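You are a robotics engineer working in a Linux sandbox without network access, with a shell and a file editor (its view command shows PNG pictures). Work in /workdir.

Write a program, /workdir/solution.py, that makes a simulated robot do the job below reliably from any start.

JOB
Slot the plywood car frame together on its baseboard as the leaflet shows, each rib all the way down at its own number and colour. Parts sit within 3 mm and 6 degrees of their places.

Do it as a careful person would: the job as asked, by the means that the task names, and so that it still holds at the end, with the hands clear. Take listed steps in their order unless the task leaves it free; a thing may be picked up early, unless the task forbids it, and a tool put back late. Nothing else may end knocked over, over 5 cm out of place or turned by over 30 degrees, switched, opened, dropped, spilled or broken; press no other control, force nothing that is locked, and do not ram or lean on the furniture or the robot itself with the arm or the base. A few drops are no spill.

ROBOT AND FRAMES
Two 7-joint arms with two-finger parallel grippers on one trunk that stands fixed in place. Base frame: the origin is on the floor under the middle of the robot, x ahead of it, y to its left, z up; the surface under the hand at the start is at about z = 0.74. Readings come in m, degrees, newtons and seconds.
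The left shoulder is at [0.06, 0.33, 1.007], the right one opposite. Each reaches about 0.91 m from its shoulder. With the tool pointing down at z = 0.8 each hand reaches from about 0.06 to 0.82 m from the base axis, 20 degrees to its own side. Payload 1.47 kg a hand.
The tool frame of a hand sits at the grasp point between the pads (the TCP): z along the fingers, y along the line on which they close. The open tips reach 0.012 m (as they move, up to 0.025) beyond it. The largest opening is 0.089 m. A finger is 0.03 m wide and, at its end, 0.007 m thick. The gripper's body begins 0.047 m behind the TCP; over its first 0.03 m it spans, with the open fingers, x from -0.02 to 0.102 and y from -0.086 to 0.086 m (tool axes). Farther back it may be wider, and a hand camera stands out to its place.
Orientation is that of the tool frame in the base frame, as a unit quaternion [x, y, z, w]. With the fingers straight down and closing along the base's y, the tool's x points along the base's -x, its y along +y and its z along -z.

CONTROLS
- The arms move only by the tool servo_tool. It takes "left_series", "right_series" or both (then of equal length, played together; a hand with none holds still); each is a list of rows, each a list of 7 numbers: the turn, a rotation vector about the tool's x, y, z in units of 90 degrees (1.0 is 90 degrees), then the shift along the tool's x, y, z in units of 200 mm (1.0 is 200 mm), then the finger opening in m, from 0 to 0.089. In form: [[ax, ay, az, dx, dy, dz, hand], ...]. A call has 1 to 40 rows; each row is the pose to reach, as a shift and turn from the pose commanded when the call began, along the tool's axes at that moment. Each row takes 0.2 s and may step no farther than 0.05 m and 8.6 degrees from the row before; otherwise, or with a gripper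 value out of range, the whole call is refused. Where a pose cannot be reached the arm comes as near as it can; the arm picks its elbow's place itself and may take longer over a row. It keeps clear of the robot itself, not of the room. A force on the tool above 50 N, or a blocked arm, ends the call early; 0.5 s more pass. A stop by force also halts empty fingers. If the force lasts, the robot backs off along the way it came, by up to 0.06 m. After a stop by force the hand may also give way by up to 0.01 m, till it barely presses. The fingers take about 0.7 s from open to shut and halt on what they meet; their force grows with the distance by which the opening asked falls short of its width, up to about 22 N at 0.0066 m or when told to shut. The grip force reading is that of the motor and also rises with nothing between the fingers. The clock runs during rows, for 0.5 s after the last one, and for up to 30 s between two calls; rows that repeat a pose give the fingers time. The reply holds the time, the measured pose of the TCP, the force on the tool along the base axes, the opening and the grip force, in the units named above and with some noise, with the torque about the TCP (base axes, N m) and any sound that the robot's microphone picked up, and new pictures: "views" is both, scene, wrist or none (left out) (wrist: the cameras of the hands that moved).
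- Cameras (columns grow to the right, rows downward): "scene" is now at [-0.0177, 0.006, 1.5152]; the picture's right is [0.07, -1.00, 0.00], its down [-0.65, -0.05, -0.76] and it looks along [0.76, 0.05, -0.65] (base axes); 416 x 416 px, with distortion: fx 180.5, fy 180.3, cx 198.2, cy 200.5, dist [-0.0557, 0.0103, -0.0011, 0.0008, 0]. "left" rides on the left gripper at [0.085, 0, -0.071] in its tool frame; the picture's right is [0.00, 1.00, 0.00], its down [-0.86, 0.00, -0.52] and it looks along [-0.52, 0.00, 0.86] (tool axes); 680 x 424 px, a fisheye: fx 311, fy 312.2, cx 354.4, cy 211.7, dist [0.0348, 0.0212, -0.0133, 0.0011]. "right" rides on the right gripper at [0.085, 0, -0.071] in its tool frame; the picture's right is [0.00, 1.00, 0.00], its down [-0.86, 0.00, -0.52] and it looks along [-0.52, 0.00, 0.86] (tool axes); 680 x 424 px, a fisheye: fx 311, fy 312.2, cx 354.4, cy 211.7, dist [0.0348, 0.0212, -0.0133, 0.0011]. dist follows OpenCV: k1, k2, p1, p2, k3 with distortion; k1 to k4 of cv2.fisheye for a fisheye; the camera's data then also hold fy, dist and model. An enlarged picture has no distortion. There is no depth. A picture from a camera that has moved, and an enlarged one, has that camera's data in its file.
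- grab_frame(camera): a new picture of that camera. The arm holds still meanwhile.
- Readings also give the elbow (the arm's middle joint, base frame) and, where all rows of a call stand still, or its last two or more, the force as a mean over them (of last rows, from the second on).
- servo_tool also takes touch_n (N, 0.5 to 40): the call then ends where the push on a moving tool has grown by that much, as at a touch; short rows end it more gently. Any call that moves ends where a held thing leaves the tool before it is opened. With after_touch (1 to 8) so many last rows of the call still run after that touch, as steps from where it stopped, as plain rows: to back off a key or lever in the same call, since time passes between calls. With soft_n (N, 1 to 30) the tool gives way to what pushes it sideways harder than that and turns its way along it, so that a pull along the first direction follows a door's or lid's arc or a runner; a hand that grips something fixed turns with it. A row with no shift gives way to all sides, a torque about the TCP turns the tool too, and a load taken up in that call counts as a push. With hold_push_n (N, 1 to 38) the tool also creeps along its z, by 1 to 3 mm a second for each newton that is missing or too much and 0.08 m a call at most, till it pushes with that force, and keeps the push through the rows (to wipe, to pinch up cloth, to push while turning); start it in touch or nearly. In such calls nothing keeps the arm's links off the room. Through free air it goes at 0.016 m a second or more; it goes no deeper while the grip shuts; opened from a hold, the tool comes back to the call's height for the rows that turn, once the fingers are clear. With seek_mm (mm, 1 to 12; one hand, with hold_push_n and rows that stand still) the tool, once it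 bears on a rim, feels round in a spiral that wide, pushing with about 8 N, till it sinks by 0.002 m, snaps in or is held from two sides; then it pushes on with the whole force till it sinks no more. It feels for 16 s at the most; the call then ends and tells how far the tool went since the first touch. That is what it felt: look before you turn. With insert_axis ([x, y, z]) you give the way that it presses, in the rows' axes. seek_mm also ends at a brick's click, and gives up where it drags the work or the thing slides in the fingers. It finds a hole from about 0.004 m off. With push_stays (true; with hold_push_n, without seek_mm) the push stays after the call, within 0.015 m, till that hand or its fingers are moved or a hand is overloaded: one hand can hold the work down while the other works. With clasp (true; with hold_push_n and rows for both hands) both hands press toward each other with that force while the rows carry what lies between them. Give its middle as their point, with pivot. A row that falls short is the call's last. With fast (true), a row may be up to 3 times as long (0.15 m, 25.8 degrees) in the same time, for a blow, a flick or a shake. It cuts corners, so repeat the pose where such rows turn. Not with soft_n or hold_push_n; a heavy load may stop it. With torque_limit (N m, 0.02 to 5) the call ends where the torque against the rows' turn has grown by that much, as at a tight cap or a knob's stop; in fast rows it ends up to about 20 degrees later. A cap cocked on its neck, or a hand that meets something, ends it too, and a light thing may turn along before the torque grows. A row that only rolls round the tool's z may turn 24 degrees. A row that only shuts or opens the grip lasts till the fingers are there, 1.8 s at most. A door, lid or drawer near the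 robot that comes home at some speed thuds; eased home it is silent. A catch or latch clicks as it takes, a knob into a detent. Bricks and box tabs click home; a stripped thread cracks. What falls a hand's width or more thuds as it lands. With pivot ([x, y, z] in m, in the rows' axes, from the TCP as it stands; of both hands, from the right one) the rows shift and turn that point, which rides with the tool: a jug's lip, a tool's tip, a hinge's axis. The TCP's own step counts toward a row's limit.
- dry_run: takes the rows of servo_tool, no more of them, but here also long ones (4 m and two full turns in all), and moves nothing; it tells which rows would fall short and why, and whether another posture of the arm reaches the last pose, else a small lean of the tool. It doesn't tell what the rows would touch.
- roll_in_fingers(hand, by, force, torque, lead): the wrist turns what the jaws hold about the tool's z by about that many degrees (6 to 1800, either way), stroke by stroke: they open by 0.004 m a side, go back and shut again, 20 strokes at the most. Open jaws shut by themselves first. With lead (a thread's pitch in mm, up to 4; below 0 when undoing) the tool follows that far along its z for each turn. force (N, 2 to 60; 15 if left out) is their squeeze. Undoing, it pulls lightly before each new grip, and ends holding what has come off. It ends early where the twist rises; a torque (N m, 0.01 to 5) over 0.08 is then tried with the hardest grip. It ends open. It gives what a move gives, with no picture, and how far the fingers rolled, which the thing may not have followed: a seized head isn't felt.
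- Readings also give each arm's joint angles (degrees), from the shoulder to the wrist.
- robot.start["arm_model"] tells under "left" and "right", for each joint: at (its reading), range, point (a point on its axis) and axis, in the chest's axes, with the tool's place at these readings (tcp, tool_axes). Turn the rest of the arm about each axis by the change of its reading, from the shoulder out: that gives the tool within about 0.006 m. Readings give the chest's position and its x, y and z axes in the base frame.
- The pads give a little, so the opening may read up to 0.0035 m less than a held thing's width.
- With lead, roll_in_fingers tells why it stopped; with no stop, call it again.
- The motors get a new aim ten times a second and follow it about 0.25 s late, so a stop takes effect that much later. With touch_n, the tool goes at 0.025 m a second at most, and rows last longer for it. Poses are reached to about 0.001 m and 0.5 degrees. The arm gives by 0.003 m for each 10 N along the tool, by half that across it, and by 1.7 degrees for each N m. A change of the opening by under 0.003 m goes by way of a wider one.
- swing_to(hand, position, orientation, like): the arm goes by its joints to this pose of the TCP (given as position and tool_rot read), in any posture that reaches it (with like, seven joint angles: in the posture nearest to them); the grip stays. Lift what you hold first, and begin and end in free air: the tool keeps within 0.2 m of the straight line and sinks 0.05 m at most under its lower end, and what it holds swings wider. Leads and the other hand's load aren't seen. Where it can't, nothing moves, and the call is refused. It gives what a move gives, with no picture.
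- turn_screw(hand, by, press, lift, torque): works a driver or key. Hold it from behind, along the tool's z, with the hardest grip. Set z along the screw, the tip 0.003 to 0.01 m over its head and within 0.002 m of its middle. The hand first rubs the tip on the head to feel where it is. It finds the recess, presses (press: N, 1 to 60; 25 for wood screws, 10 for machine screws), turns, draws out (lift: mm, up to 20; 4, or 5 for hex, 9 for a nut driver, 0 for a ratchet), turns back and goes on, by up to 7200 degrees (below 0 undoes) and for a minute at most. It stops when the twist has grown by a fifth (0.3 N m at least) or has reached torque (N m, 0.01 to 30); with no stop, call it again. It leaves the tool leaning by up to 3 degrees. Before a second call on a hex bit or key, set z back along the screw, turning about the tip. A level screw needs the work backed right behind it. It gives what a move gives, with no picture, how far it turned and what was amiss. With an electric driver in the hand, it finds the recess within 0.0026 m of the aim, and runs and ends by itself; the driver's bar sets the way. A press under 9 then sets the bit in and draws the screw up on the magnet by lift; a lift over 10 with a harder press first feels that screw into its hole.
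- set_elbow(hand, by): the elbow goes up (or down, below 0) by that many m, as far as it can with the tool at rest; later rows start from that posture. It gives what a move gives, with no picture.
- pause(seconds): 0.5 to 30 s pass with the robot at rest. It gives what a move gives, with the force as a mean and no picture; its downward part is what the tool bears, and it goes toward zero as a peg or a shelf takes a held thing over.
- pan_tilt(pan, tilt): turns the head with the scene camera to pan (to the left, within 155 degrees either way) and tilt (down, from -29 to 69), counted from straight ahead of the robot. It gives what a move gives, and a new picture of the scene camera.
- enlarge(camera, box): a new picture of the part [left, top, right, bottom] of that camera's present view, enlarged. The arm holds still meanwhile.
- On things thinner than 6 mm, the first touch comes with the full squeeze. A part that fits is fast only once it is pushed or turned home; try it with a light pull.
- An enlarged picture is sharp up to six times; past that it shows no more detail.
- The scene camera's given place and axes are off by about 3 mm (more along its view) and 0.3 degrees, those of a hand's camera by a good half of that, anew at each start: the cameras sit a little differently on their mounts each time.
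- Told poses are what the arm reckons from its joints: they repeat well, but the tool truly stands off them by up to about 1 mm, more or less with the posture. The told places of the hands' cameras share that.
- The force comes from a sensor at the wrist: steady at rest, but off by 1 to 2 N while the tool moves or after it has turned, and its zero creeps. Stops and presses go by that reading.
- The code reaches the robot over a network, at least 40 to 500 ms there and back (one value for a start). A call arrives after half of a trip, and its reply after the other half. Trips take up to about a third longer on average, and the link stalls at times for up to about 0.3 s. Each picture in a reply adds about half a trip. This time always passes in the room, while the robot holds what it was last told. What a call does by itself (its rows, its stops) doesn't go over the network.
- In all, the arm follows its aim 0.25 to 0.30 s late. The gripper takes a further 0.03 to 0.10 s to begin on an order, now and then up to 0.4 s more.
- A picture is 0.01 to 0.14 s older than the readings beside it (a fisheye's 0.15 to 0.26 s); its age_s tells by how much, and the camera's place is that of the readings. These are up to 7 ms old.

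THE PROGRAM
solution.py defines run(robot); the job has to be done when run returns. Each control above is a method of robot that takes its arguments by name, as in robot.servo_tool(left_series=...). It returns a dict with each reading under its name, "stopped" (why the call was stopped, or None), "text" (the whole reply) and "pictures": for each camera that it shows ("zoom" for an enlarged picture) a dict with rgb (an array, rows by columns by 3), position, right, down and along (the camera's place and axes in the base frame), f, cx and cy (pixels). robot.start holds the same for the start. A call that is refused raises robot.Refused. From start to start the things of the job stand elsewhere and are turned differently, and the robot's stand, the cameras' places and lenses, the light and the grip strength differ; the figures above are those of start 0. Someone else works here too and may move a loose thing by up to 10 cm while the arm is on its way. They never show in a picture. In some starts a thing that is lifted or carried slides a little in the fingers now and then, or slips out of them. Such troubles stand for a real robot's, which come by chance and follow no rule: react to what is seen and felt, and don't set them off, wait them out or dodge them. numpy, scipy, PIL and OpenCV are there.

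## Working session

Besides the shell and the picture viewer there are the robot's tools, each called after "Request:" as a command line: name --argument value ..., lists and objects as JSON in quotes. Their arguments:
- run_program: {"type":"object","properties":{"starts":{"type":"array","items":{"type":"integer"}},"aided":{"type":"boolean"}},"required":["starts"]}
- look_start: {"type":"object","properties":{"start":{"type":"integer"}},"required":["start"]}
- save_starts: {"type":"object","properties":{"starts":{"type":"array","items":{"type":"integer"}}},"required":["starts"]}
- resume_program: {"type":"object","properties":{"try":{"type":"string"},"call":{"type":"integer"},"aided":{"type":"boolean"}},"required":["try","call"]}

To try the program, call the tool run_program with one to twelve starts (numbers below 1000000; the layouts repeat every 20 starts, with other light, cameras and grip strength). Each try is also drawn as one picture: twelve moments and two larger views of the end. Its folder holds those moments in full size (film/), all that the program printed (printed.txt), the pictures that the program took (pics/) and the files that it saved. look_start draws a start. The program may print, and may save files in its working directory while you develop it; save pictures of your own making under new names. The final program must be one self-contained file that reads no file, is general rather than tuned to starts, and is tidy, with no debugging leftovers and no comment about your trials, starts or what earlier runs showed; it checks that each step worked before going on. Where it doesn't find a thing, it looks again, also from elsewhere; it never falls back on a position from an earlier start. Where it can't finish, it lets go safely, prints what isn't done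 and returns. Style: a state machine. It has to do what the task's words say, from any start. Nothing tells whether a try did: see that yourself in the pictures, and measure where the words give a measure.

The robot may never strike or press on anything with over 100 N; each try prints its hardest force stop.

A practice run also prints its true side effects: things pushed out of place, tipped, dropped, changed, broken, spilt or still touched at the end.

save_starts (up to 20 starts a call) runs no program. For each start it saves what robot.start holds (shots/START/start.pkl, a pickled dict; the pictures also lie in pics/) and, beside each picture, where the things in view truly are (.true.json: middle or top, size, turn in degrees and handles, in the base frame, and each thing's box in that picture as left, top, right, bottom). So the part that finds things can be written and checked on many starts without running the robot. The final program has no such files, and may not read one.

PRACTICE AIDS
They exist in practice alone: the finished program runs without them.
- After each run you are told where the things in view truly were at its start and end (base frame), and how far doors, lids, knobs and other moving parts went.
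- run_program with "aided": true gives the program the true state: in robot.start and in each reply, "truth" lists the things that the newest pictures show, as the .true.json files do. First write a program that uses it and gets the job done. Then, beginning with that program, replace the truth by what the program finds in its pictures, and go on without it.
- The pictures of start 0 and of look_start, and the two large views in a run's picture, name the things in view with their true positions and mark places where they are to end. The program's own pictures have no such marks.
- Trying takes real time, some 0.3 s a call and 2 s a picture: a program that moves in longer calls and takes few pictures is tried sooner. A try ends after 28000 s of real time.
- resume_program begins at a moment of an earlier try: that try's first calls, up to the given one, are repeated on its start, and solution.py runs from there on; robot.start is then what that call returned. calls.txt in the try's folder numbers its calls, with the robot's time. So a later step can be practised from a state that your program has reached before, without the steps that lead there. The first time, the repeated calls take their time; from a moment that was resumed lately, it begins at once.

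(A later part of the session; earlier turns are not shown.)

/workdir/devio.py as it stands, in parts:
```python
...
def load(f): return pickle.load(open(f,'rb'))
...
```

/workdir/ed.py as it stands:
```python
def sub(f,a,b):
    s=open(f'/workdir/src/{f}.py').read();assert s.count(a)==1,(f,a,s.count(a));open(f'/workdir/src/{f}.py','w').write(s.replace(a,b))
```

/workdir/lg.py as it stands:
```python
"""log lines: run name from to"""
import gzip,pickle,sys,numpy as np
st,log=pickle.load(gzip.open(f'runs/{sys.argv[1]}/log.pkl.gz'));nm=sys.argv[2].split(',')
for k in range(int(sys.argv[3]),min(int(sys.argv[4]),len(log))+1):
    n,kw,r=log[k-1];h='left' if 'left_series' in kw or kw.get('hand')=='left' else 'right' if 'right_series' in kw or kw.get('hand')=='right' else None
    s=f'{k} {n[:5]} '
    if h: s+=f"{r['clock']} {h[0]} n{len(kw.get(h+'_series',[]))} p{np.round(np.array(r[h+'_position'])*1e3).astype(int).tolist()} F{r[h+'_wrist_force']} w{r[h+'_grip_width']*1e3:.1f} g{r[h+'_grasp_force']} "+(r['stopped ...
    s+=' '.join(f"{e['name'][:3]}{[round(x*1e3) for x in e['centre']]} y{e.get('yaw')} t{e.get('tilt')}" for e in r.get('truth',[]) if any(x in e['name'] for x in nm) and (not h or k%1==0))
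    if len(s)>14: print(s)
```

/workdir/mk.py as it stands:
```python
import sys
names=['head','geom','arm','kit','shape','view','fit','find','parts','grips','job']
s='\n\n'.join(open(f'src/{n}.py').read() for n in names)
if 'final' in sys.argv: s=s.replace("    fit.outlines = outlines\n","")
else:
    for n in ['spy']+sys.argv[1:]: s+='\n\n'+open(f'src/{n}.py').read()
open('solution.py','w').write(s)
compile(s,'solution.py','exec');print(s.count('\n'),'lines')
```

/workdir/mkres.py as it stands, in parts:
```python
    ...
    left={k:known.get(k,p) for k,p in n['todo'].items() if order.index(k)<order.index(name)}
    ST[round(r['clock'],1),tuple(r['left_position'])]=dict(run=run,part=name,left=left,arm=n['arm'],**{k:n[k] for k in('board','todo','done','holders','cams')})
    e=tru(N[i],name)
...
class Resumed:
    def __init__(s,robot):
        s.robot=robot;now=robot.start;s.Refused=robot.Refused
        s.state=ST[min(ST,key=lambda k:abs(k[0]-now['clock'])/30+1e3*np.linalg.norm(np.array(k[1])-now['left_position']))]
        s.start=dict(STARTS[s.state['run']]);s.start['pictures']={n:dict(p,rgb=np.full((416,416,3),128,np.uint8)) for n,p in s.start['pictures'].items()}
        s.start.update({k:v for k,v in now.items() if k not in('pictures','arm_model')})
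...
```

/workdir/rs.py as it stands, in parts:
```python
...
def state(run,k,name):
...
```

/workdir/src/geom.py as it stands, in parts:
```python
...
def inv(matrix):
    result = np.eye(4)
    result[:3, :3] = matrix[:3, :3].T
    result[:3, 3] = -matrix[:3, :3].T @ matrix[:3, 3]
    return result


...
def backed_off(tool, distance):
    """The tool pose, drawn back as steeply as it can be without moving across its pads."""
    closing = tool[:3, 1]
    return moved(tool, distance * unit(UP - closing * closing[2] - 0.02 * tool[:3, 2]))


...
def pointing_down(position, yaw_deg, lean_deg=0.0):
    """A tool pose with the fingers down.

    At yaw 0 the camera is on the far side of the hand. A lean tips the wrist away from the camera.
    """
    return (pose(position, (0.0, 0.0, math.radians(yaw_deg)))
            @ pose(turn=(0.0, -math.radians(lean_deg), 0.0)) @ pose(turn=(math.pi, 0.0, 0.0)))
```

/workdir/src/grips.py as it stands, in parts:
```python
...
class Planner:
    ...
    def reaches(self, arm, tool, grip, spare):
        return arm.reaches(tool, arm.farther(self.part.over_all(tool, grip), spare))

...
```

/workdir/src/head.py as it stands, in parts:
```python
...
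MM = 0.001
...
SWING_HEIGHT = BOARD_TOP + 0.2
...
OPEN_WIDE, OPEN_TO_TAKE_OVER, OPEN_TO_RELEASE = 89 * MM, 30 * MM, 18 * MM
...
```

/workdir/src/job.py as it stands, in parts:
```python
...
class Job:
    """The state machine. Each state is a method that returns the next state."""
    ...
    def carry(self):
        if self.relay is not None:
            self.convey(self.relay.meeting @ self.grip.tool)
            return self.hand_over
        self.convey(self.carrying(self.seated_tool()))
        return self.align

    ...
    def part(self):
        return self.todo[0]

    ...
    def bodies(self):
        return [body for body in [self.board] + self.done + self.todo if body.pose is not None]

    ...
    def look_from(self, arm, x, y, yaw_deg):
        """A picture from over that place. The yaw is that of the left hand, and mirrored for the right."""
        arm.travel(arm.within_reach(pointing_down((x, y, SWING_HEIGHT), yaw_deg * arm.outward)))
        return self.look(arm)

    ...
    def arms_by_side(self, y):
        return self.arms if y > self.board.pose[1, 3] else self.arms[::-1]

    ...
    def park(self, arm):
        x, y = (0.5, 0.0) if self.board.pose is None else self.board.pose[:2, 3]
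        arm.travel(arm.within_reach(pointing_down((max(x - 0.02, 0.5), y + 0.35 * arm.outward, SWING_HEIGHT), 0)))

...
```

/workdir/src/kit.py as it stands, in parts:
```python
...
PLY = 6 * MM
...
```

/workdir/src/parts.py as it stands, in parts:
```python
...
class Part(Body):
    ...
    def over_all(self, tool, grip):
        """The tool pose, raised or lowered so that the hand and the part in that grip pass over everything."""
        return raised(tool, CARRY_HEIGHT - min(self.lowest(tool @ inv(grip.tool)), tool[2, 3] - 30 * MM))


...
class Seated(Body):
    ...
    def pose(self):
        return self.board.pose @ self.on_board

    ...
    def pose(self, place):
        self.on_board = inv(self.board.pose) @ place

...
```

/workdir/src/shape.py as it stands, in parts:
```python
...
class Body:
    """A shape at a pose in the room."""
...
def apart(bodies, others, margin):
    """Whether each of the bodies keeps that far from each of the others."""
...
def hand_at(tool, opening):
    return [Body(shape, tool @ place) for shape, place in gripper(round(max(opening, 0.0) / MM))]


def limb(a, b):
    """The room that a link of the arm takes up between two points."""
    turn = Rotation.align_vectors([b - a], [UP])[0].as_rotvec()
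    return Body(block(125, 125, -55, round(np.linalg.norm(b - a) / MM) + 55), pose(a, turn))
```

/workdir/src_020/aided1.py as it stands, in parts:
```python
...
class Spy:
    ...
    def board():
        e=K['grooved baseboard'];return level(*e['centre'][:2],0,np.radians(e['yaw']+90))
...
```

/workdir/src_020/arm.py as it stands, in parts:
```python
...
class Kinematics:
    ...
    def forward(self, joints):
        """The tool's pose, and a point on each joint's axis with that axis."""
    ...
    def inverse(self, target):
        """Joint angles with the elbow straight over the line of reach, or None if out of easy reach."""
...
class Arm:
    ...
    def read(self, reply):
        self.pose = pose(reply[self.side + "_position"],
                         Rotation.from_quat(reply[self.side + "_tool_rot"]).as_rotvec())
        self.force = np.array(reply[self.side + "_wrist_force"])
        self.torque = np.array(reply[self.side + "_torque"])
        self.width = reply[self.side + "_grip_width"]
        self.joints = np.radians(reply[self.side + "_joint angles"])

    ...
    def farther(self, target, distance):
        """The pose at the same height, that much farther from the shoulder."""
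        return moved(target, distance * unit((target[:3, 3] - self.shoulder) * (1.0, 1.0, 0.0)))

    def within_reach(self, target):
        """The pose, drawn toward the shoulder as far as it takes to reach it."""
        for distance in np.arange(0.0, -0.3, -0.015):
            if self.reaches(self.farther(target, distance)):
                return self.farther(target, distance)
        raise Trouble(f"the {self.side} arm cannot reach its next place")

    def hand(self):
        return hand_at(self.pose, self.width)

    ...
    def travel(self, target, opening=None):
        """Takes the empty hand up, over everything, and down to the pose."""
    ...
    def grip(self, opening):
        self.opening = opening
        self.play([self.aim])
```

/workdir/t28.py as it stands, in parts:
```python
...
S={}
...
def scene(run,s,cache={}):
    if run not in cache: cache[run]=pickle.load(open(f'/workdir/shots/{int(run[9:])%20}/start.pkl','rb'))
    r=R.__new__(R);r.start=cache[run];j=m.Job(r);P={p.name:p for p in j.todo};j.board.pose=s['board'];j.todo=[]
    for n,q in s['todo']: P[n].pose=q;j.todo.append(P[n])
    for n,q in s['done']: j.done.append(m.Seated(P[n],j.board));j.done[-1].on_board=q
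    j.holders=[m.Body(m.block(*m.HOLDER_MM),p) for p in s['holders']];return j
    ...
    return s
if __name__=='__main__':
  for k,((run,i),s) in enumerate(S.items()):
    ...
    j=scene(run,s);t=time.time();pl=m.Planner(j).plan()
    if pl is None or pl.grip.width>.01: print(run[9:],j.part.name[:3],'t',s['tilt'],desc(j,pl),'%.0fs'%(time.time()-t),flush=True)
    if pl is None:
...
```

```bash
cd /workdir && python - <<'E'
from ed import sub
sub('arm','''        """The pose, drawn toward the shoulder as far as it takes to reach it."""
        for distance in np.arange(0.0, -0.3, -0.015):
''','''        """The pose, shifted toward the shoulder or away from it as far as it takes to reach it."""
        for distance in sorted(np.arange(-20, 12) * 0.015, key=abs):
''')
sub('grips','''        return arm.reaches(tool, arm.farther(self.part.over_all(tool, grip), spare))''','''        return arm.reaches(tool, arm.farther(self.part.over_all(tool, grip), spare), backed_off(tool, 0.05))''')
E
python mk.py; cat > mock3.py <<'E'
"""kinematic mock of the recovery on the recorded scenes"""
from t28 import *
from scipy.spatial.transform import Rotation as Ro
class Rb:
    class Refused(Exception):pass
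    def __init__(s,j,st):
        s.j=j;s.start=st;s.r=dict(st);s.k={a.side:a.kinematics for a in j.arms};s.n=0;s.msg=[];s.state=''
        s.p={a.side:a.pose.copy() for a in j.arms};s.check=False
    def say(s,x):
        x=s.state+':'+x
        if s.check and x not in s.msg: s.msg.append(x)
    def put(s,h,p):
        s.p[h]=p;s.r[h+'_position']=p[:3,3];s.r[h+'_tool_rot']=Ro.from_matrix(p[:3,:3]).as_quat();j=s.j
        b=m.LEAST_ELBOW_BEND;m.LEAST_ELBOW_BEND=.3;q=s.k[h].inverse(p);m.LEAST_ELBOW_BEND=b
        if q is None: s.say('far')
        else: s.r[h+'_joint angles']=np.degrees(q)
        a=j.arms[h=='right'];o=j.arms[h!='right'];hand=m.hand_at(p,a.opening if a.opening else .006)
        ob=[b for b in j.bodies if b is not j.part]+j.holders
        if not m.apart(hand,ob,0): s.say('hand-hits')
        if not m.apart(hand,o.bodies(),.004 if s.state=='hand_over' else .02): s.say('arms')
        if j.holding and a is j.arm and s.state in('carry','hand_over'):
            P=[m.Body(j.part.shape,p@m.inv(j.grip.tool))]
            if not m.apart(P,ob,.002): s.say('part-hits')
    def reply(s,stop=None): s.n+=1;s.r.update(stopped=stop,text='',clock=0);return dict(s.r,pictures={})
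    def swing_to(s,hand,position,orientation,like): s.put(hand,m.pose(position,Ro.from_quat(orientation).as_rotvec()));return s.reply()
    def servo_tool(s,**kw):
        for h in s.k:
            rows=kw.get(h+'_series')
            if rows is None: continue
            p0=s.p[h]
            for k,r in enumerate(rows):
                if k%2==0 or k==len(rows)-1: s.put(h,p0@m.pose(np.array(r[3:6])*.2,np.array(r[:3])*np.pi/2))
            j=s.j;s.r[h+'_grip_width']=max(j.grip.width if j.grip and h==j.arm.side else .006,rows[-1][6])
        return s.reply()
    def pause(s,seconds): return s.reply()
    def grab_frame(s,camera): return dict(pictures={camera:dict(s.start['pictures'][camera])},text='')
    def enlarge(s,camera,box): return dict(pictures={'zoom':dict(s.start['pictures']['scene'])},text='')
m.wrong_colour=lambda*a:False;m.settle=lambda*a,**k:1;m.fit=lambda*a:[1]
def go(run,s):
    j=scene(run,s);r=Rb(j,j.robot.start);j.robot=r
    for a in j.arms: a.robot=r
    O=m.Job.profile_offset;j.profile_offset=lambda:O(j) if j.profiles else np.zeros(3)
    for a in j.arms: j.park(a)
    j.arm=j.arms_by_side(j.part.pose[1,3])[0];j.look_from(j.arm,*j.part.pose[:2,3],-135)
    r.check=True;st=j.locate;seq=[]
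    try:
        while st.__name__ not in('insert','search'):
            r.state=st.__name__;seq.append(r.state[:2]);st=st()
    except (m.Trouble,m.Stuck) as e: r.say(str(e))
    return seq,r.msg,j
if __name__=='__main__':
  for k,((run,i),s) in enumerate(S.items()):
    if k%2!=int(sys.argv[1]) or s['tilt']<8 and (run[9:],s['todo'][0][0][:3]) not in(('9','red'),('9','ora'),('6','yel')): continue
    seq,msg,j=go(run,s)
    if msg: print(run[9:],j.part.name[:3],'t',s['tilt'],'-'.join(seq),msg,flush=True)
E
(OMP_NUM_THREADS=1 timeout 560 python mock3.py 0 > v/o0.txt 2>&1 & OMP_NUM_THREADS=1 timeout 560 python mock3.py 1 > v/o1.txt 2>&1; wait); cat v/o0.txt v/o1.txt | sort -n
```

```text
1822 lines
0 tea t 51 lo-gr-li-ca-ha-ca-al ['hand_over:arms']
1 tea t 51 lo-gr-li-ca-ha-ca-al ['hand_over:arms']
2 tea t 75 lo-gr-li-ca-ha-ca-al ['carry:far', 'hand_over:arms']
2 yel t 74 lo-gr-li-ca-ha-ca-al ['locate:arms', 'grasp:arms', 'lift:arms', 'carry:arms', 'hand_over:arms']
3 ora t 8 lo-gr-li-ca-ha-ca-al ['locate:arms', 'grasp:arms', 'lift:arms', 'carry:arms', 'hand_over:arms']
3 tea t 47 lo-gr-li-ca-ha-ca-al ['hand_over:arms']
6 pur t 64 lo-gr-li-ca-ha-ca-al ['hand_over:arms']
6 tea t 64 lo-gr-li-ca-ha-ca-al ['hand_over:arms']
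8 gre t 16 lo-gr-li-ca-ha-ca-al ['grasp:hand-hits', 'lift:hand-hits', 'hand_over:arms']
9 red t 0 lo-gr-li-ca-ha-ca-al ['hand_over:arms']
11 tea t 43 lo-gr-li-ca-ha-ca-al ['hand_over:arms']
```

```bash
cd /workdir && python mk.py res
```

```text
1859 lines
```

Request:
resume_program --try "020_start3" --call 136 --aided true

```text
start 3: the program ran to its end; ended at 348 s after 67 calls; force stops 0; side effects: none; picture: runs/022_start3/film.png
truly, at the start (base frame, m): side profile middle [0.703, 0.195, 0.803], turned -90.0 degrees; side profile middle [0.703, -0.185, 0.803], turned -90.0 degrees; red taped rib middle [0.585, 0.295, 0.775], turned 0.0 degrees; orange taped rib middle [0.585, -0.33, 0.78], turned 0.0 degrees; yellow taped rib middle [0.585, -0.24, 0.784], turned 0.0 degrees; green taped rib middle [0.585, 0.385, 0.796], turned 0.0 degrees; teal taped rib middle [0.585, -0.285, 0.8], turned 0.0 degrees; blue taped rib middle [0.585, 0.25, 0.797], turned 0.0 degrees; purple taped rib middle [0.585, -0.375, 0.789], turned 0.0 degrees; black taped rib middle [0.585, 0.34, 0.784], turned 0.0 degrees; grooved baseboard middle [0.55, 0.005, 0.762], turned -90.0 degrees; frame board middle [0.585, 0.005, 0.752], turned -90.0 degrees
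truly, at the end (base frame, m): side profile middle [0.516, 0.005, 0.815], turned -90.0 degrees; side profile middle [0.584, 0.005, 0.815], turned -90.0 degrees; red taped rib middle [0.551, -0.135, 0.795], turned -180.0 degrees; orange taped rib middle [0.585, -0.33, 0.78], turned 0.0 degrees; yellow taped rib middle [0.585, -0.24, 0.784], turned 0.0 degrees; green taped rib middle [0.585, 0.385, 0.796], turned 0.0 degrees; teal taped rib middle [0.585, -0.285, 0.8], turned 0.0 degrees; blue taped rib middle [0.585, 0.25, 0.797], turned 0.0 degrees; purple taped rib middle [0.585, -0.375, 0.789], turned 0.0 degrees; black taped rib middle [0.585, 0.344, 0.784], turned 0.0 degrees; grooved baseboard middle [0.55, 0.005, 0.762], turned -90.0 degrees; frame board middle [0.585, 0.005, 0.752], turned -90.0 degrees; frame leaflet middle [0.908, 0.006, 0.873], turned -85.0 degrees
0-13 230s search>locate red l sh[0.29, 0.68, 0.47, 0.78, 0.28, 0.77] part[-0.6 -0.1 -0.4 -0.4 -0.7]
13-20 257s locate>grasp red l sh[] part[-0.5 -0.2 -0.1 -0.5 -0.1]
20-23 266s grasp>locate red r sh[] w=17.8/6 at=62,-12 d=8 sc=40 lean=120 z=[0.0 -0.0 -1.0] RELAY
23-30 276s locate>grasp red r sh[] part[0.4 0.6 1.8 -0.5 -0.0]
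30-33 289s grasp>lift red r sh[] w=11.2/6 at=61,-13 d=10 sc=40 lean=120 z=[0.7 0.4 -0.6] RELAY
33-34 293s lift>carry red r sh[] w=5.9
34-37 301s carry>hand_over red r sh[] w=5.9
37-49 322s hand_over>carry red l sh[0.91] part[-0.8 -0.8 1.0 -1.1 1.4] w=5.9
49-52 330s carry>align red l sh[] w=5.9
52-60 336s align>insert red l sh[0.66, 0.72, 0.96, 0.86, 0.73, 0.71] part[-1.3 -0.5 0.4 0.2 -1.9] board[-0.5 -0.5 -0.3 -0.1 0.0] prof[-0.2 0.0 -0.3]
60-61 342s insert>release red l sh[] short=1.2 F=[-0.6  0.2  0.9]
61-63 345s release>verify red l sh[]
The red rib is in its place.
63-67 348s verify>locate red l sh[0.95, 0.85, 0.77, 0.8] part[-0.7 -0.5 -0.4 0.2 0.4] board[0.1 -0.3 -0.4 -0.0 0.0] prof[-0.1 -0.2 -0.3] seat[0.5 -0.3 -0.6][-0.1 -0.4 0.3]
```

View /workdir/runs/022_start3/film.png

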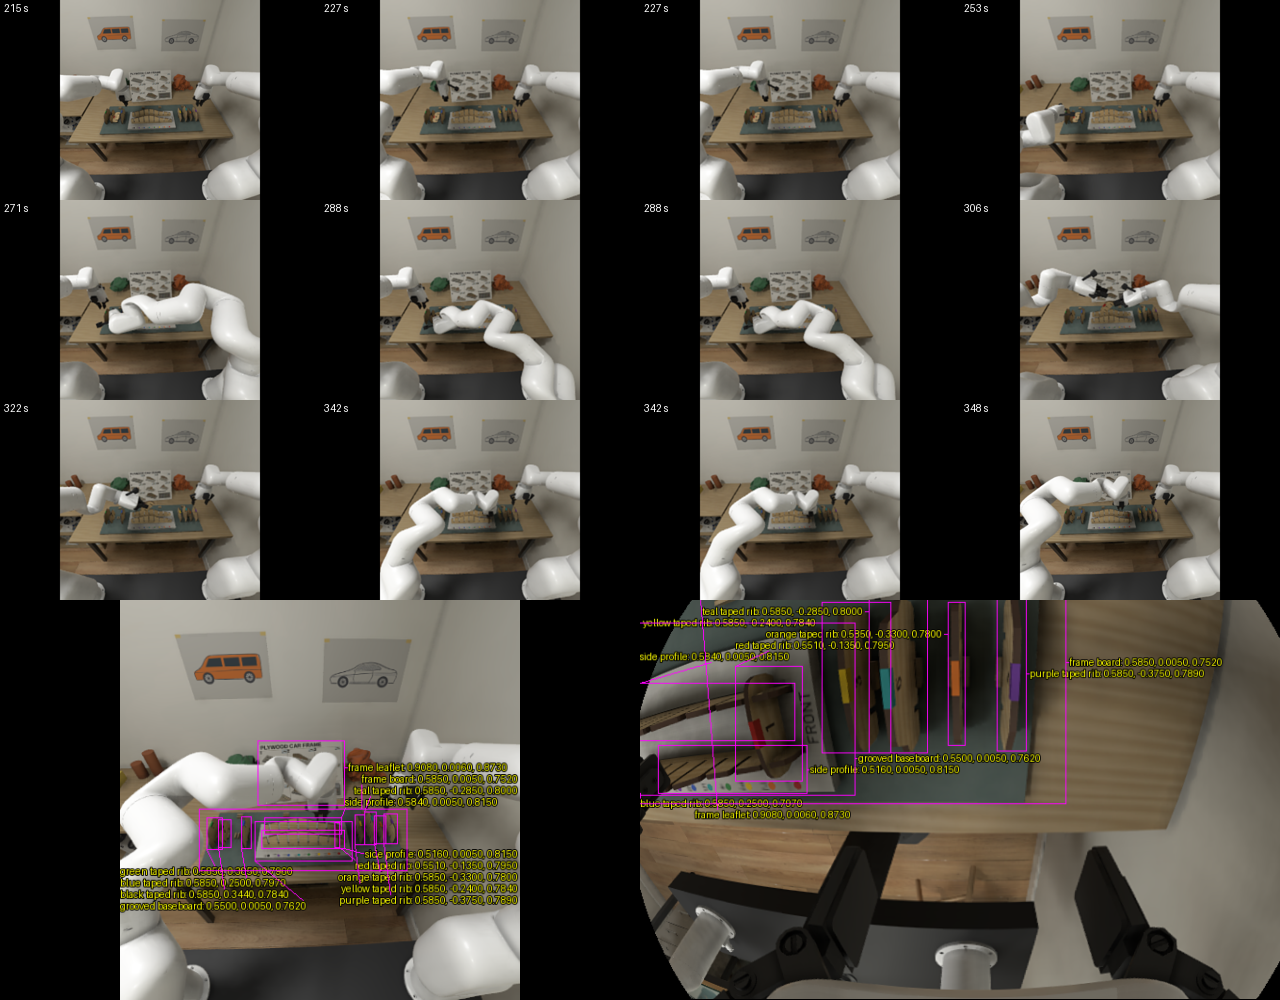

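```bash
cd /workdir && python lg.py 022_start3 red,black 28 52
```

```text
28 servo 274.8 r n3 p[491, 263, 917] F[-0.3, -0.6, 0.1] w22.0 g0.1 red[587, 313, 767] y-2.0 t90 bla[585, 342, 784] y0.0 t5
29 pause red[587, 313, 767] y-2.0 t90 bla[585, 342, 784] y0.0 t5
30 grab_ red[587, 313, 767] y-2.0 t90 bla[585, 342, 784] y0.0 t5
31 servo 280.7 r n1 p[495, 266, 917] F[-0.4, -0.3, -0.2] w24.8 g0.1 red[587, 313, 767] y-2.0 t90 bla[585, 342, 784] y0.0 t5
32 servo 287.9 r n30 p[535, 287, 784] F[0.6, 1.5, 2.5] w24.5 g0.0 in row 30 (right hand): the force on the tool changered[587, 313, 767] y-2.0 t90 bla[585, 342, 784] y0.0 t5
33 servo 288.9 r n1 p[536, 286, 786] F[-2.0, -3.7, 5.3] w11.2 g27.9 red[592, 315, 768] y-1.0 t93 bla[585, 344, 784] y0.0 t9
34 servo 293.2 r n17 p[526, 281, 962] F[0.7, 0.1, 0.3] w5.9 g27.4 red[580, 309, 917] y-6.0 t106 bla[585, 344, 784] y0.0 t8
35 servo 295.8 r n10 p[450, 4, 1052] F[0.1, 0.0, -0.3] w5.9 g27.5 red[504, 32, 1007] y-7.0 t106 bla[585, 344, 784] y0.0 t8
36 swing 300.2 r n0 p[450, 5, 1052] F[0.5, 0.5, 0.2] w5.9 g27.2 red[456, 72, 1018] y82.0 t54 bla[585, 344, 784] y0.0 t8
37 servo 301.4 r n3 p[450, -38, 1061] F[0.5, 0.4, -0.1] w5.9 g26.8 red[455, 29, 1027] y82.0 t55 bla[585, 344, 784] y0.0 t8
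38 servo 302.8 l n3 p[529, 355, 1051] F[0.0, 0.5, -0.1] w30.1 g0.0 red[455, 30, 1027] y82.0 t55 bla[585, 344, 784] y0.0 t8
39 swing 305.6 l n0 p[450, 44, 1143] F[1.0, 1.1, -1.9] w30.1 g0.1 red[455, 30, 1027] y82.0 t55 bla[585, 344, 784] y0.0 t8
40 pause red[455, 30, 1027] y82.0 t55 bla[585, 344, 784] y0.0 t8
41 grab_ red[455, 30, 1027] y82.0 t55 bla[585, 344, 784] y0.0 t8
42 pause red[455, 30, 1027] y82.0 t55 bla[585, 344, 784] y0.0 t8
43 grab_ red[455, 30, 1027] y82.0 t55 bla[585, 344, 784] y0.0 t8
44 servo 313.3 l n21 p[455, 45, 1038] F[0.1, -0.1, 0.1] w30.1 g0.1 red[455, 30, 1027] y82.0 t55 bla[585, 344, 784] y0.0 t8
45 servo 314.6 l n1 p[455, 45, 1038] F[0.4, 0.3, 0.3] w5.9 g27.2 red[455, 30, 1027] y82.0 t55 bla[585, 344, 784] y0.0 t8
46 servo 316.1 r n1 p[450, -37, 1061] F[0.1, 0.6, 0.3] w88.6 g0.0 red[455, 30, 1027] y82.0 t55 bla[585, 344, 784] y0.0 t8
47 servo 318.5 r n9 p[449, -39, 1162] F[0.7, 0.7, 0.1] w88.6 g0.2 red[455, 30, 1027] y82.0 t55 bla[585, 344, 784] y0.0 t8
48 swing 321.3 r n0 p[530, -346, 972] F[0.3, 0.0, -0.1] w88.6 g0.1 red[456, 30, 1027] y82.0 t55 bla[585, 344, 784] y0.0 t8
49 servo 322.2 r n1 p[530, -345, 972] F[0.5, -0.1, -0.1] w88.6 g0.1 red[456, 30, 1027] y82.0 t55 bla[585, 344, 784] y0.0 t8
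50 servo 323.5 l n3 p[449, 4, 1052] F[0.3, 0.1, -0.1] w5.9 g27.2 red[449, -12, 1041] y82.0 t55 bla[585, 344, 784] y0.0 t8
51 swing 327.7 l n0 p[450, 4, 1052] F[-0.6, -1.1, 1.3] w5.9 g27.0 red[449, 4, 1033] y-180.0 t2 bla[585, 344, 784] y0.0 t8
52 servo 329.9 l n8 p[550, -136, 924] F[-0.8, -0.8, 1.3] w5.9 g26.8 red[549, -135, 905] y-180.0 t2 bla[585, 344, 784] y0.0 t8
```

```bash
cd /workdir && python - <<'E'
import gzip,pickle,numpy as np
st,log=pickle.load(gzip.open('runs/022_start3/log.pkl.gz'))
for k in list(range(13,53)):
    n,kw,r=log[k]
    if n in('servo_tool','swing_to'):
        h='left' if 'left_series' in kw or kw.get('hand')=='left' else 'right'
        print(k+1,n[:5],h[0],r[h+'_position'],'elbow',r[h+'_elbow'],np.round(r[h+'_joint angles']).astype(int).tolist())
print(st['arm_model']['left']['range'])
E
```

```text
14 swing l [0.4699, 0.3203, 0.9722] elbow [-0.0469, 0.337, 1.2851] [4, -31, 0, 171, 9, -10, -99]
15 servo l [0.4703, 0.321, 0.9173] elbow [0.0281, 0.339, 1.3032] [7, -16, -5, 174, 2, -27, -94]
18 servo l [0.48, 0.3174, 0.9173] elbow [0.0401, 0.3359, 1.304] [7, -14, -4, 172, 3, -28, -94]
21 servo l [0.4807, 0.3185, 0.9723] elbow [-0.0332, 0.335, 1.2898] [3, -28, 0, 169, 5, -11, -96]
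22 swing l [0.53, 0.3548, 0.972] elbow [0.113, 0.3331, 1.3] [-4, 0, 1, 116, 0, 64, -3]
23 servo l [0.5299, 0.3546, 0.9719] elbow [0.112, 0.3331, 1.3] [-4, 0, 1, 116, 0, 64, -3]
24 swing r [0.4284, 0.2308, 0.9723] elbow [0.1369, -0.206, 1.2659] [57, 19, 3, 106, -73, 27, 2]
25 servo r [0.4292, 0.2302, 0.9163] elbow [0.1433, -0.183, 1.2519] [61, 24, -2, 106, -82, 24, 13]
28 servo r [0.4913, 0.2629, 0.9171] elbow [0.1769, -0.1558, 1.218] [56, 35, 0, 92, -74, 22, 2]
31 servo r [0.495, 0.2655, 0.917] elbow [0.18, -0.1549, 1.2159] [55, 35, 0, 91, -73, 22, 0]
32 servo r [0.5352, 0.2873, 0.7842] elbow [0.2181, -0.1041, 1.12] [56, 58, -4, 74, -82, 17, 12]
33 servo r [0.5359, 0.2855, 0.7864] elbow [0.2162, -0.1041, 1.122] [56, 57, -5, 74, -83, 17, 13]
34 servo r [0.5255, 0.2814, 0.9616] elbow [0.1971, -0.1581, 1.208] [50, 38, 7, 82, -64, 27, -14]
35 servo r [0.4496, 0.0045, 1.0517] elbow [0.032, -0.3579, 1.302] [42, -18, -3, 141, -52, 12, -32]
36 swing r [0.45, 0.0046, 1.0523] elbow [0.0721, -0.3249, 1.3043] [21, -8, 0, 130, 78, 60, -115]
37 servo r [0.4495, -0.0378, 1.0609] elbow [0.0581, -0.334, 1.305] [18, -11, -3, 132, 74, 65, -114]
38 servo l [0.5294, 0.3547, 1.0514] elbow [0.1019, 0.3319, 1.3021] [-4, -2, 1, 105, 0, 77, -3]
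39 swing l [0.4497, 0.0443, 1.1433] elbow [0.0339, 0.335, 1.303] [12, -15, 0, 125, 70, 71, -104]
44 servo l [0.4551, 0.0452, 1.0384] elbow [0.0809, 0.326, 1.304] [12, -6, 0, 131, 75, 70, -124]
45 servo l [0.4551, 0.0453, 1.0385] elbow [0.0809, 0.326, 1.304] [12, -6, 0, 131, 75, 70, -123]
46 servo r [0.4498, -0.0373, 1.0613] elbow [0.0581, -0.334, 1.305] [18, -11, -3, 132, 74, 65, -114]
47 servo r [0.4492, -0.0388, 1.1617] elbow [0.034, -0.3411, 1.303] [17, -16, -3, 122, 68, 70, -100]
48 swing r [0.5299, -0.3462, 0.9721] elbow [0.1131, -0.3319, 1.3] [1, 0, -3, 116, 0, 64, -2]
49 servo r [0.5298, -0.3454, 0.9725] elbow [0.112, -0.3322, 1.3001] [1, 0, -3, 116, 0, 64, -2]
50 servo l [0.4494, 0.0039, 1.0517] elbow [0.079, 0.3219, 1.304] [15, -6, 3, 129, 77, 65, -120]
51 swing l [0.4496, 0.0042, 1.0517] elbow [0.0971, 0.2959, 1.3001] [38, 0, 5, 105, -7, 68, 45]
52 servo l [0.5497, -0.1355, 0.9245] elbow [0.2181, 0.1729, 1.2049] [44, 38, 2, 72, -9, 63, 50]
[[-175.0, 175.0], [-116.0, 118.0], [-175.0, 175.0], [-3.0, 181.0], [-175.0, 175.0], [-95.0, 178.0], [-175.0, 175.0]]
```

```bash
cd /workdir && python - <<'E'
from ed import sub
sub('arm','''    def bodies(self):
        """The room that the hand and the arm take up."""
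        points = self.kinematics.forward(self.joints)[1][[1, 3, 4, 6]]
        points[3] -= 40 * MM * self.pose[:3, 2]
        return self.hand() + [limb(a, b) for a, b in zip(points, points[1:])]
''','''    def limbs(self, joints):
        """The room that the arm takes up behind the hand."""
        tool, points, _ = self.kinematics.forward(joints)
        points = [points[1], points[3], points[4], points[6] - 40 * MM * tool[:3, 2]]
        return [limb(a, b) for a, b in zip(points, points[1:])]

    def bodies(self):
        return self.hand() + self.limbs(self.joints)

    def bodies_at(self, tool, opening):
        """The room that hand and arm would take up at that tool pose, or None if it is out of reach."""
        joints = self.kinematics.inverse(tool)
        return None if joints is None else hand_at(tool, opening) + self.limbs(joints)
''')
sub('grips','''        return arm.reaches(tool, arm.farther(self.part.over_all(tool, grip), spare), backed_off(tool, 0.05))''','''        return self.gets_to(arm, tool, arm.farther(self.part.over_all(tool, grip), spare), backed_off(tool, 0.05))

    def gets_to(self, arm, *tools):
        """Whether the arm reaches the tool poses, clear of the other arm at rest."""
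        other = self.resting[arm is self.arms[0]]
        return all(bodies and apart(bodies, other, 25 * MM) for bodies in (arm.bodies_at(tool, PLY) for tool in tools))''')
sub('grips','if arm.reaches(start, end, at_height','if self.gets_to(arm, start, end, at_height')
sub('grips','''        self.seat = self.board.pose @ self.part.seat
''','''        self.resting = [arm.bodies_at(job.rest(arm), arm.opening) for arm in self.arms]
        self.seat = self.board.pose @ self.part.seat
''')
sub('grips','''            if all(arm.reaches(place @ tool, backed_off(place @ tool, 0.1))
                   for arm, tool in ((giver, given), (taker, taken))):
                return place
''','''            ours, theirs = ([arm.bodies_at(backed_off(place @ tool, back), OPEN_TO_TAKE_OVER) for back in (0.0, 0.1)]
                            for arm, tool in ((giver, given), (taker, taken)))
            if all(ours + theirs) and all(apart(ours[a], theirs[b], 5 * MM) for a, b in ((0, 0), (0, 1), (1, 0))):
                return place
''')
sub('job','''    def park(self, arm):
        x, y = (0.5, 0.0) if self.board.pose is None else self.board.pose[:2, 3]
        arm.travel(arm.within_reach(pointing_down((max(x - 0.02, 0.5), y + 0.35 * arm.outward, SWING_HEIGHT), 0)))
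''','''    def rest(self, arm):
        """Where the hand waits, out of the other's way."""
        x, y = (0.5, 0.0) if self.board.pose is None else self.board.pose[:2, 3]
        return arm.within_reach(pointing_down((max(x - 0.02, 0.5), y + 0.35 * arm.outward, SWING_HEIGHT), 0))

    def park(self, arm):
        arm.travel(self.rest(arm))
''')
E
python mk.py; sed -i "s/if pl is None or pl.grip.width>.01:/if pl is None or pl.relay or s['tilt']>10 or pl.grip.entry is not pl.grip.tool:/" t28.py; (OMP_NUM_THREADS=1 timeout 560 python t28.py 0 > v/o0.txt 2>&1 & OMP_NUM_THREADS=1 timeout 560 python t28.py 1 > v/o1.txt 2>&1; wait); cat v/o0.txt v/o1.txt | sort -n -s
```

```text
1841 lines
0 fir t 34 l w6 d30 sc0 at[0, 94] z[0.6, -0.0, -0.8] 0s
0 ora t 9 NONE 5s
0    shove ('right', array([-82., -10.,  21.]), array([35.,  0.,  0.]), np.float64(90.0)) 5s
0 tea t 51 l w6 d22 sc0 at[63, 72] z[-0.2, -0.8, -0.6] RELAY 55 2s
0 red t 90 l w6 d10 sc40 at[-69, 24] z[0.8, 0.0, -0.6] RELAY 90 4s
0 gre t 25 l w6 d12 sc0 at[0, 101] z[0.0, 0.4, -0.9] 0s
1 red t 59 NONE 5s
1    shove ('left', array([-62.,  -6.,  33.]), array([35., -0.,  0.]), np.float64(90.0)) 9s
1 ora t 21 NONE 5s
1    shove ('right', array([-82.,  -8.,  23.]), array([35., -0.,  0.]), np.float64(90.0)) 4s
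1 tea t 51 l w6 d24 sc0 at[63, 69] z[-0.3, -0.7, -0.6] RELAY 35 3s
2 yel t 74 r w6 d12 sc30 at[-66, 70] z[0.8, 0.3, -0.6] RELAY 60 4s
2 tea t 75 r w6 d16 sc40 at[-47, 99] z[0.6, 0.2, -0.7] RELAY 40 6s
3 red t 90 l w6 d8 sc40 at[-70, 24] z[0.8, -0.0, -0.6] RELAY 90 4s
3 bla t 90 l w6 d10 sc40 at[-30, -15] z[-0.1, -0.8, -0.7] RELAY 180 4s
3 ora t 8 r w6 d18 sc0 at[-38, 65] z[0.6, 0.0, -0.8] RELAY 40 3s
3 tea t 47 r w6 d16 sc30 at[45, 101] z[-0.2, -0.2, -0.9] RELAY 35 8s
5 red t 90 l w6 d8 sc40 at[-58, -14] z[0.5, -0.6, -0.6] RELAY 135 5s
5 yel t 101 r w6 d8 sc40 at[-81, 33] z[0.8, 0.1, -0.6] RELAY 90 6s
5 tea t 90 r w6 d16 sc40 at[-65, 68] z[0.8, -0.1, -0.7] RELAY 60 6s
5 sec t 69 r w6 d8 sc40 at[12, 113] z[0.4, 0.3, -0.8] 2s
5 gre t 106 l w6 d8 sc40 at[-64, -19] z[0.5, 0.3, -0.8] RELAY 135 6s
5 blu t 90 l w6 d8 sc40 at[-84, 15] z[0.8, -0.0, -0.6] RELAY 70 7s
6 gre t 25 l w6 d14 sc0 at[0, 100] z[-0.0, 0.4, -0.9] 0s
6 tea t 64 r w6 d16 sc30 at[45, 101] z[-0.1, -0.5, -0.8] RELAY 35 5s
6 pur t 64 l w6 d12 sc30 at[-72, 62] z[0.7, -0.3, -0.6] RELAY 60 4s
8 ora t 32 NONE 6s
8    shove ('right', array([-81.,  21.,  -0.]), array([35., -1.,  0.]), np.float64(88.0)) 7s
8 gre t 16 l w6 d14 sc50 at[-59, 82] z[0.5, -0.6, -0.7] RELAY 65 7s
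8 tea t 11 r w6 d30 sc0 at[0, 91] z[0.0, -0.2, -1.0] 0s
9 ora t 0 NONE 6s
9    shove ('right', array([82., -5., 22.]), array([-35.,   0.,   0.]), np.float64(-90.0)) 7s
9 tea t 37 r w6 d30 sc0 at[0, 91] z[-0.1, 0.6, -0.8] 0s
9 red t 0 l w6 d30 sc0 at[50, 36] z[-0.3, 0.0, -1.0] RELAY 35 8s
9 gre t 100 l w58 d11 sc0 at[-60, 22] z[0.0, -0.2, -1.0] RELAY 90 5s
9 bla t 90 l w6 d8 sc40 at[30, -16] z[-0.2, 0.8, -0.6] RELAY 160 7s
10 fir t 49 l w6 d30 sc0 at[0, 94] z[0.8, -0.0, -0.7] 0s
10 gre t 17 l w6 d8 sc0 at[-12, 105] z[0.3, 0.2, -0.9] 0s
10 blu t 101 l w60 d14 sc0 at[-60, 23] z[0.2, 0.0, -1.0] RELAY 90 6s
10 bla t 99 l w6 d16 sc30 at[-15, -9] z[-0.1, -0.8, -0.6] RELAY 170 4s
10 red t 90 l w6 d10 sc40 at[-69, 24] z[0.8, -0.0, -0.6] RELAY 90 5s
11 tea t 43 r w6 d10 sc30 at[47, 107] z[-0.2, -0.2, -1.0] RELAY 35 5s
```

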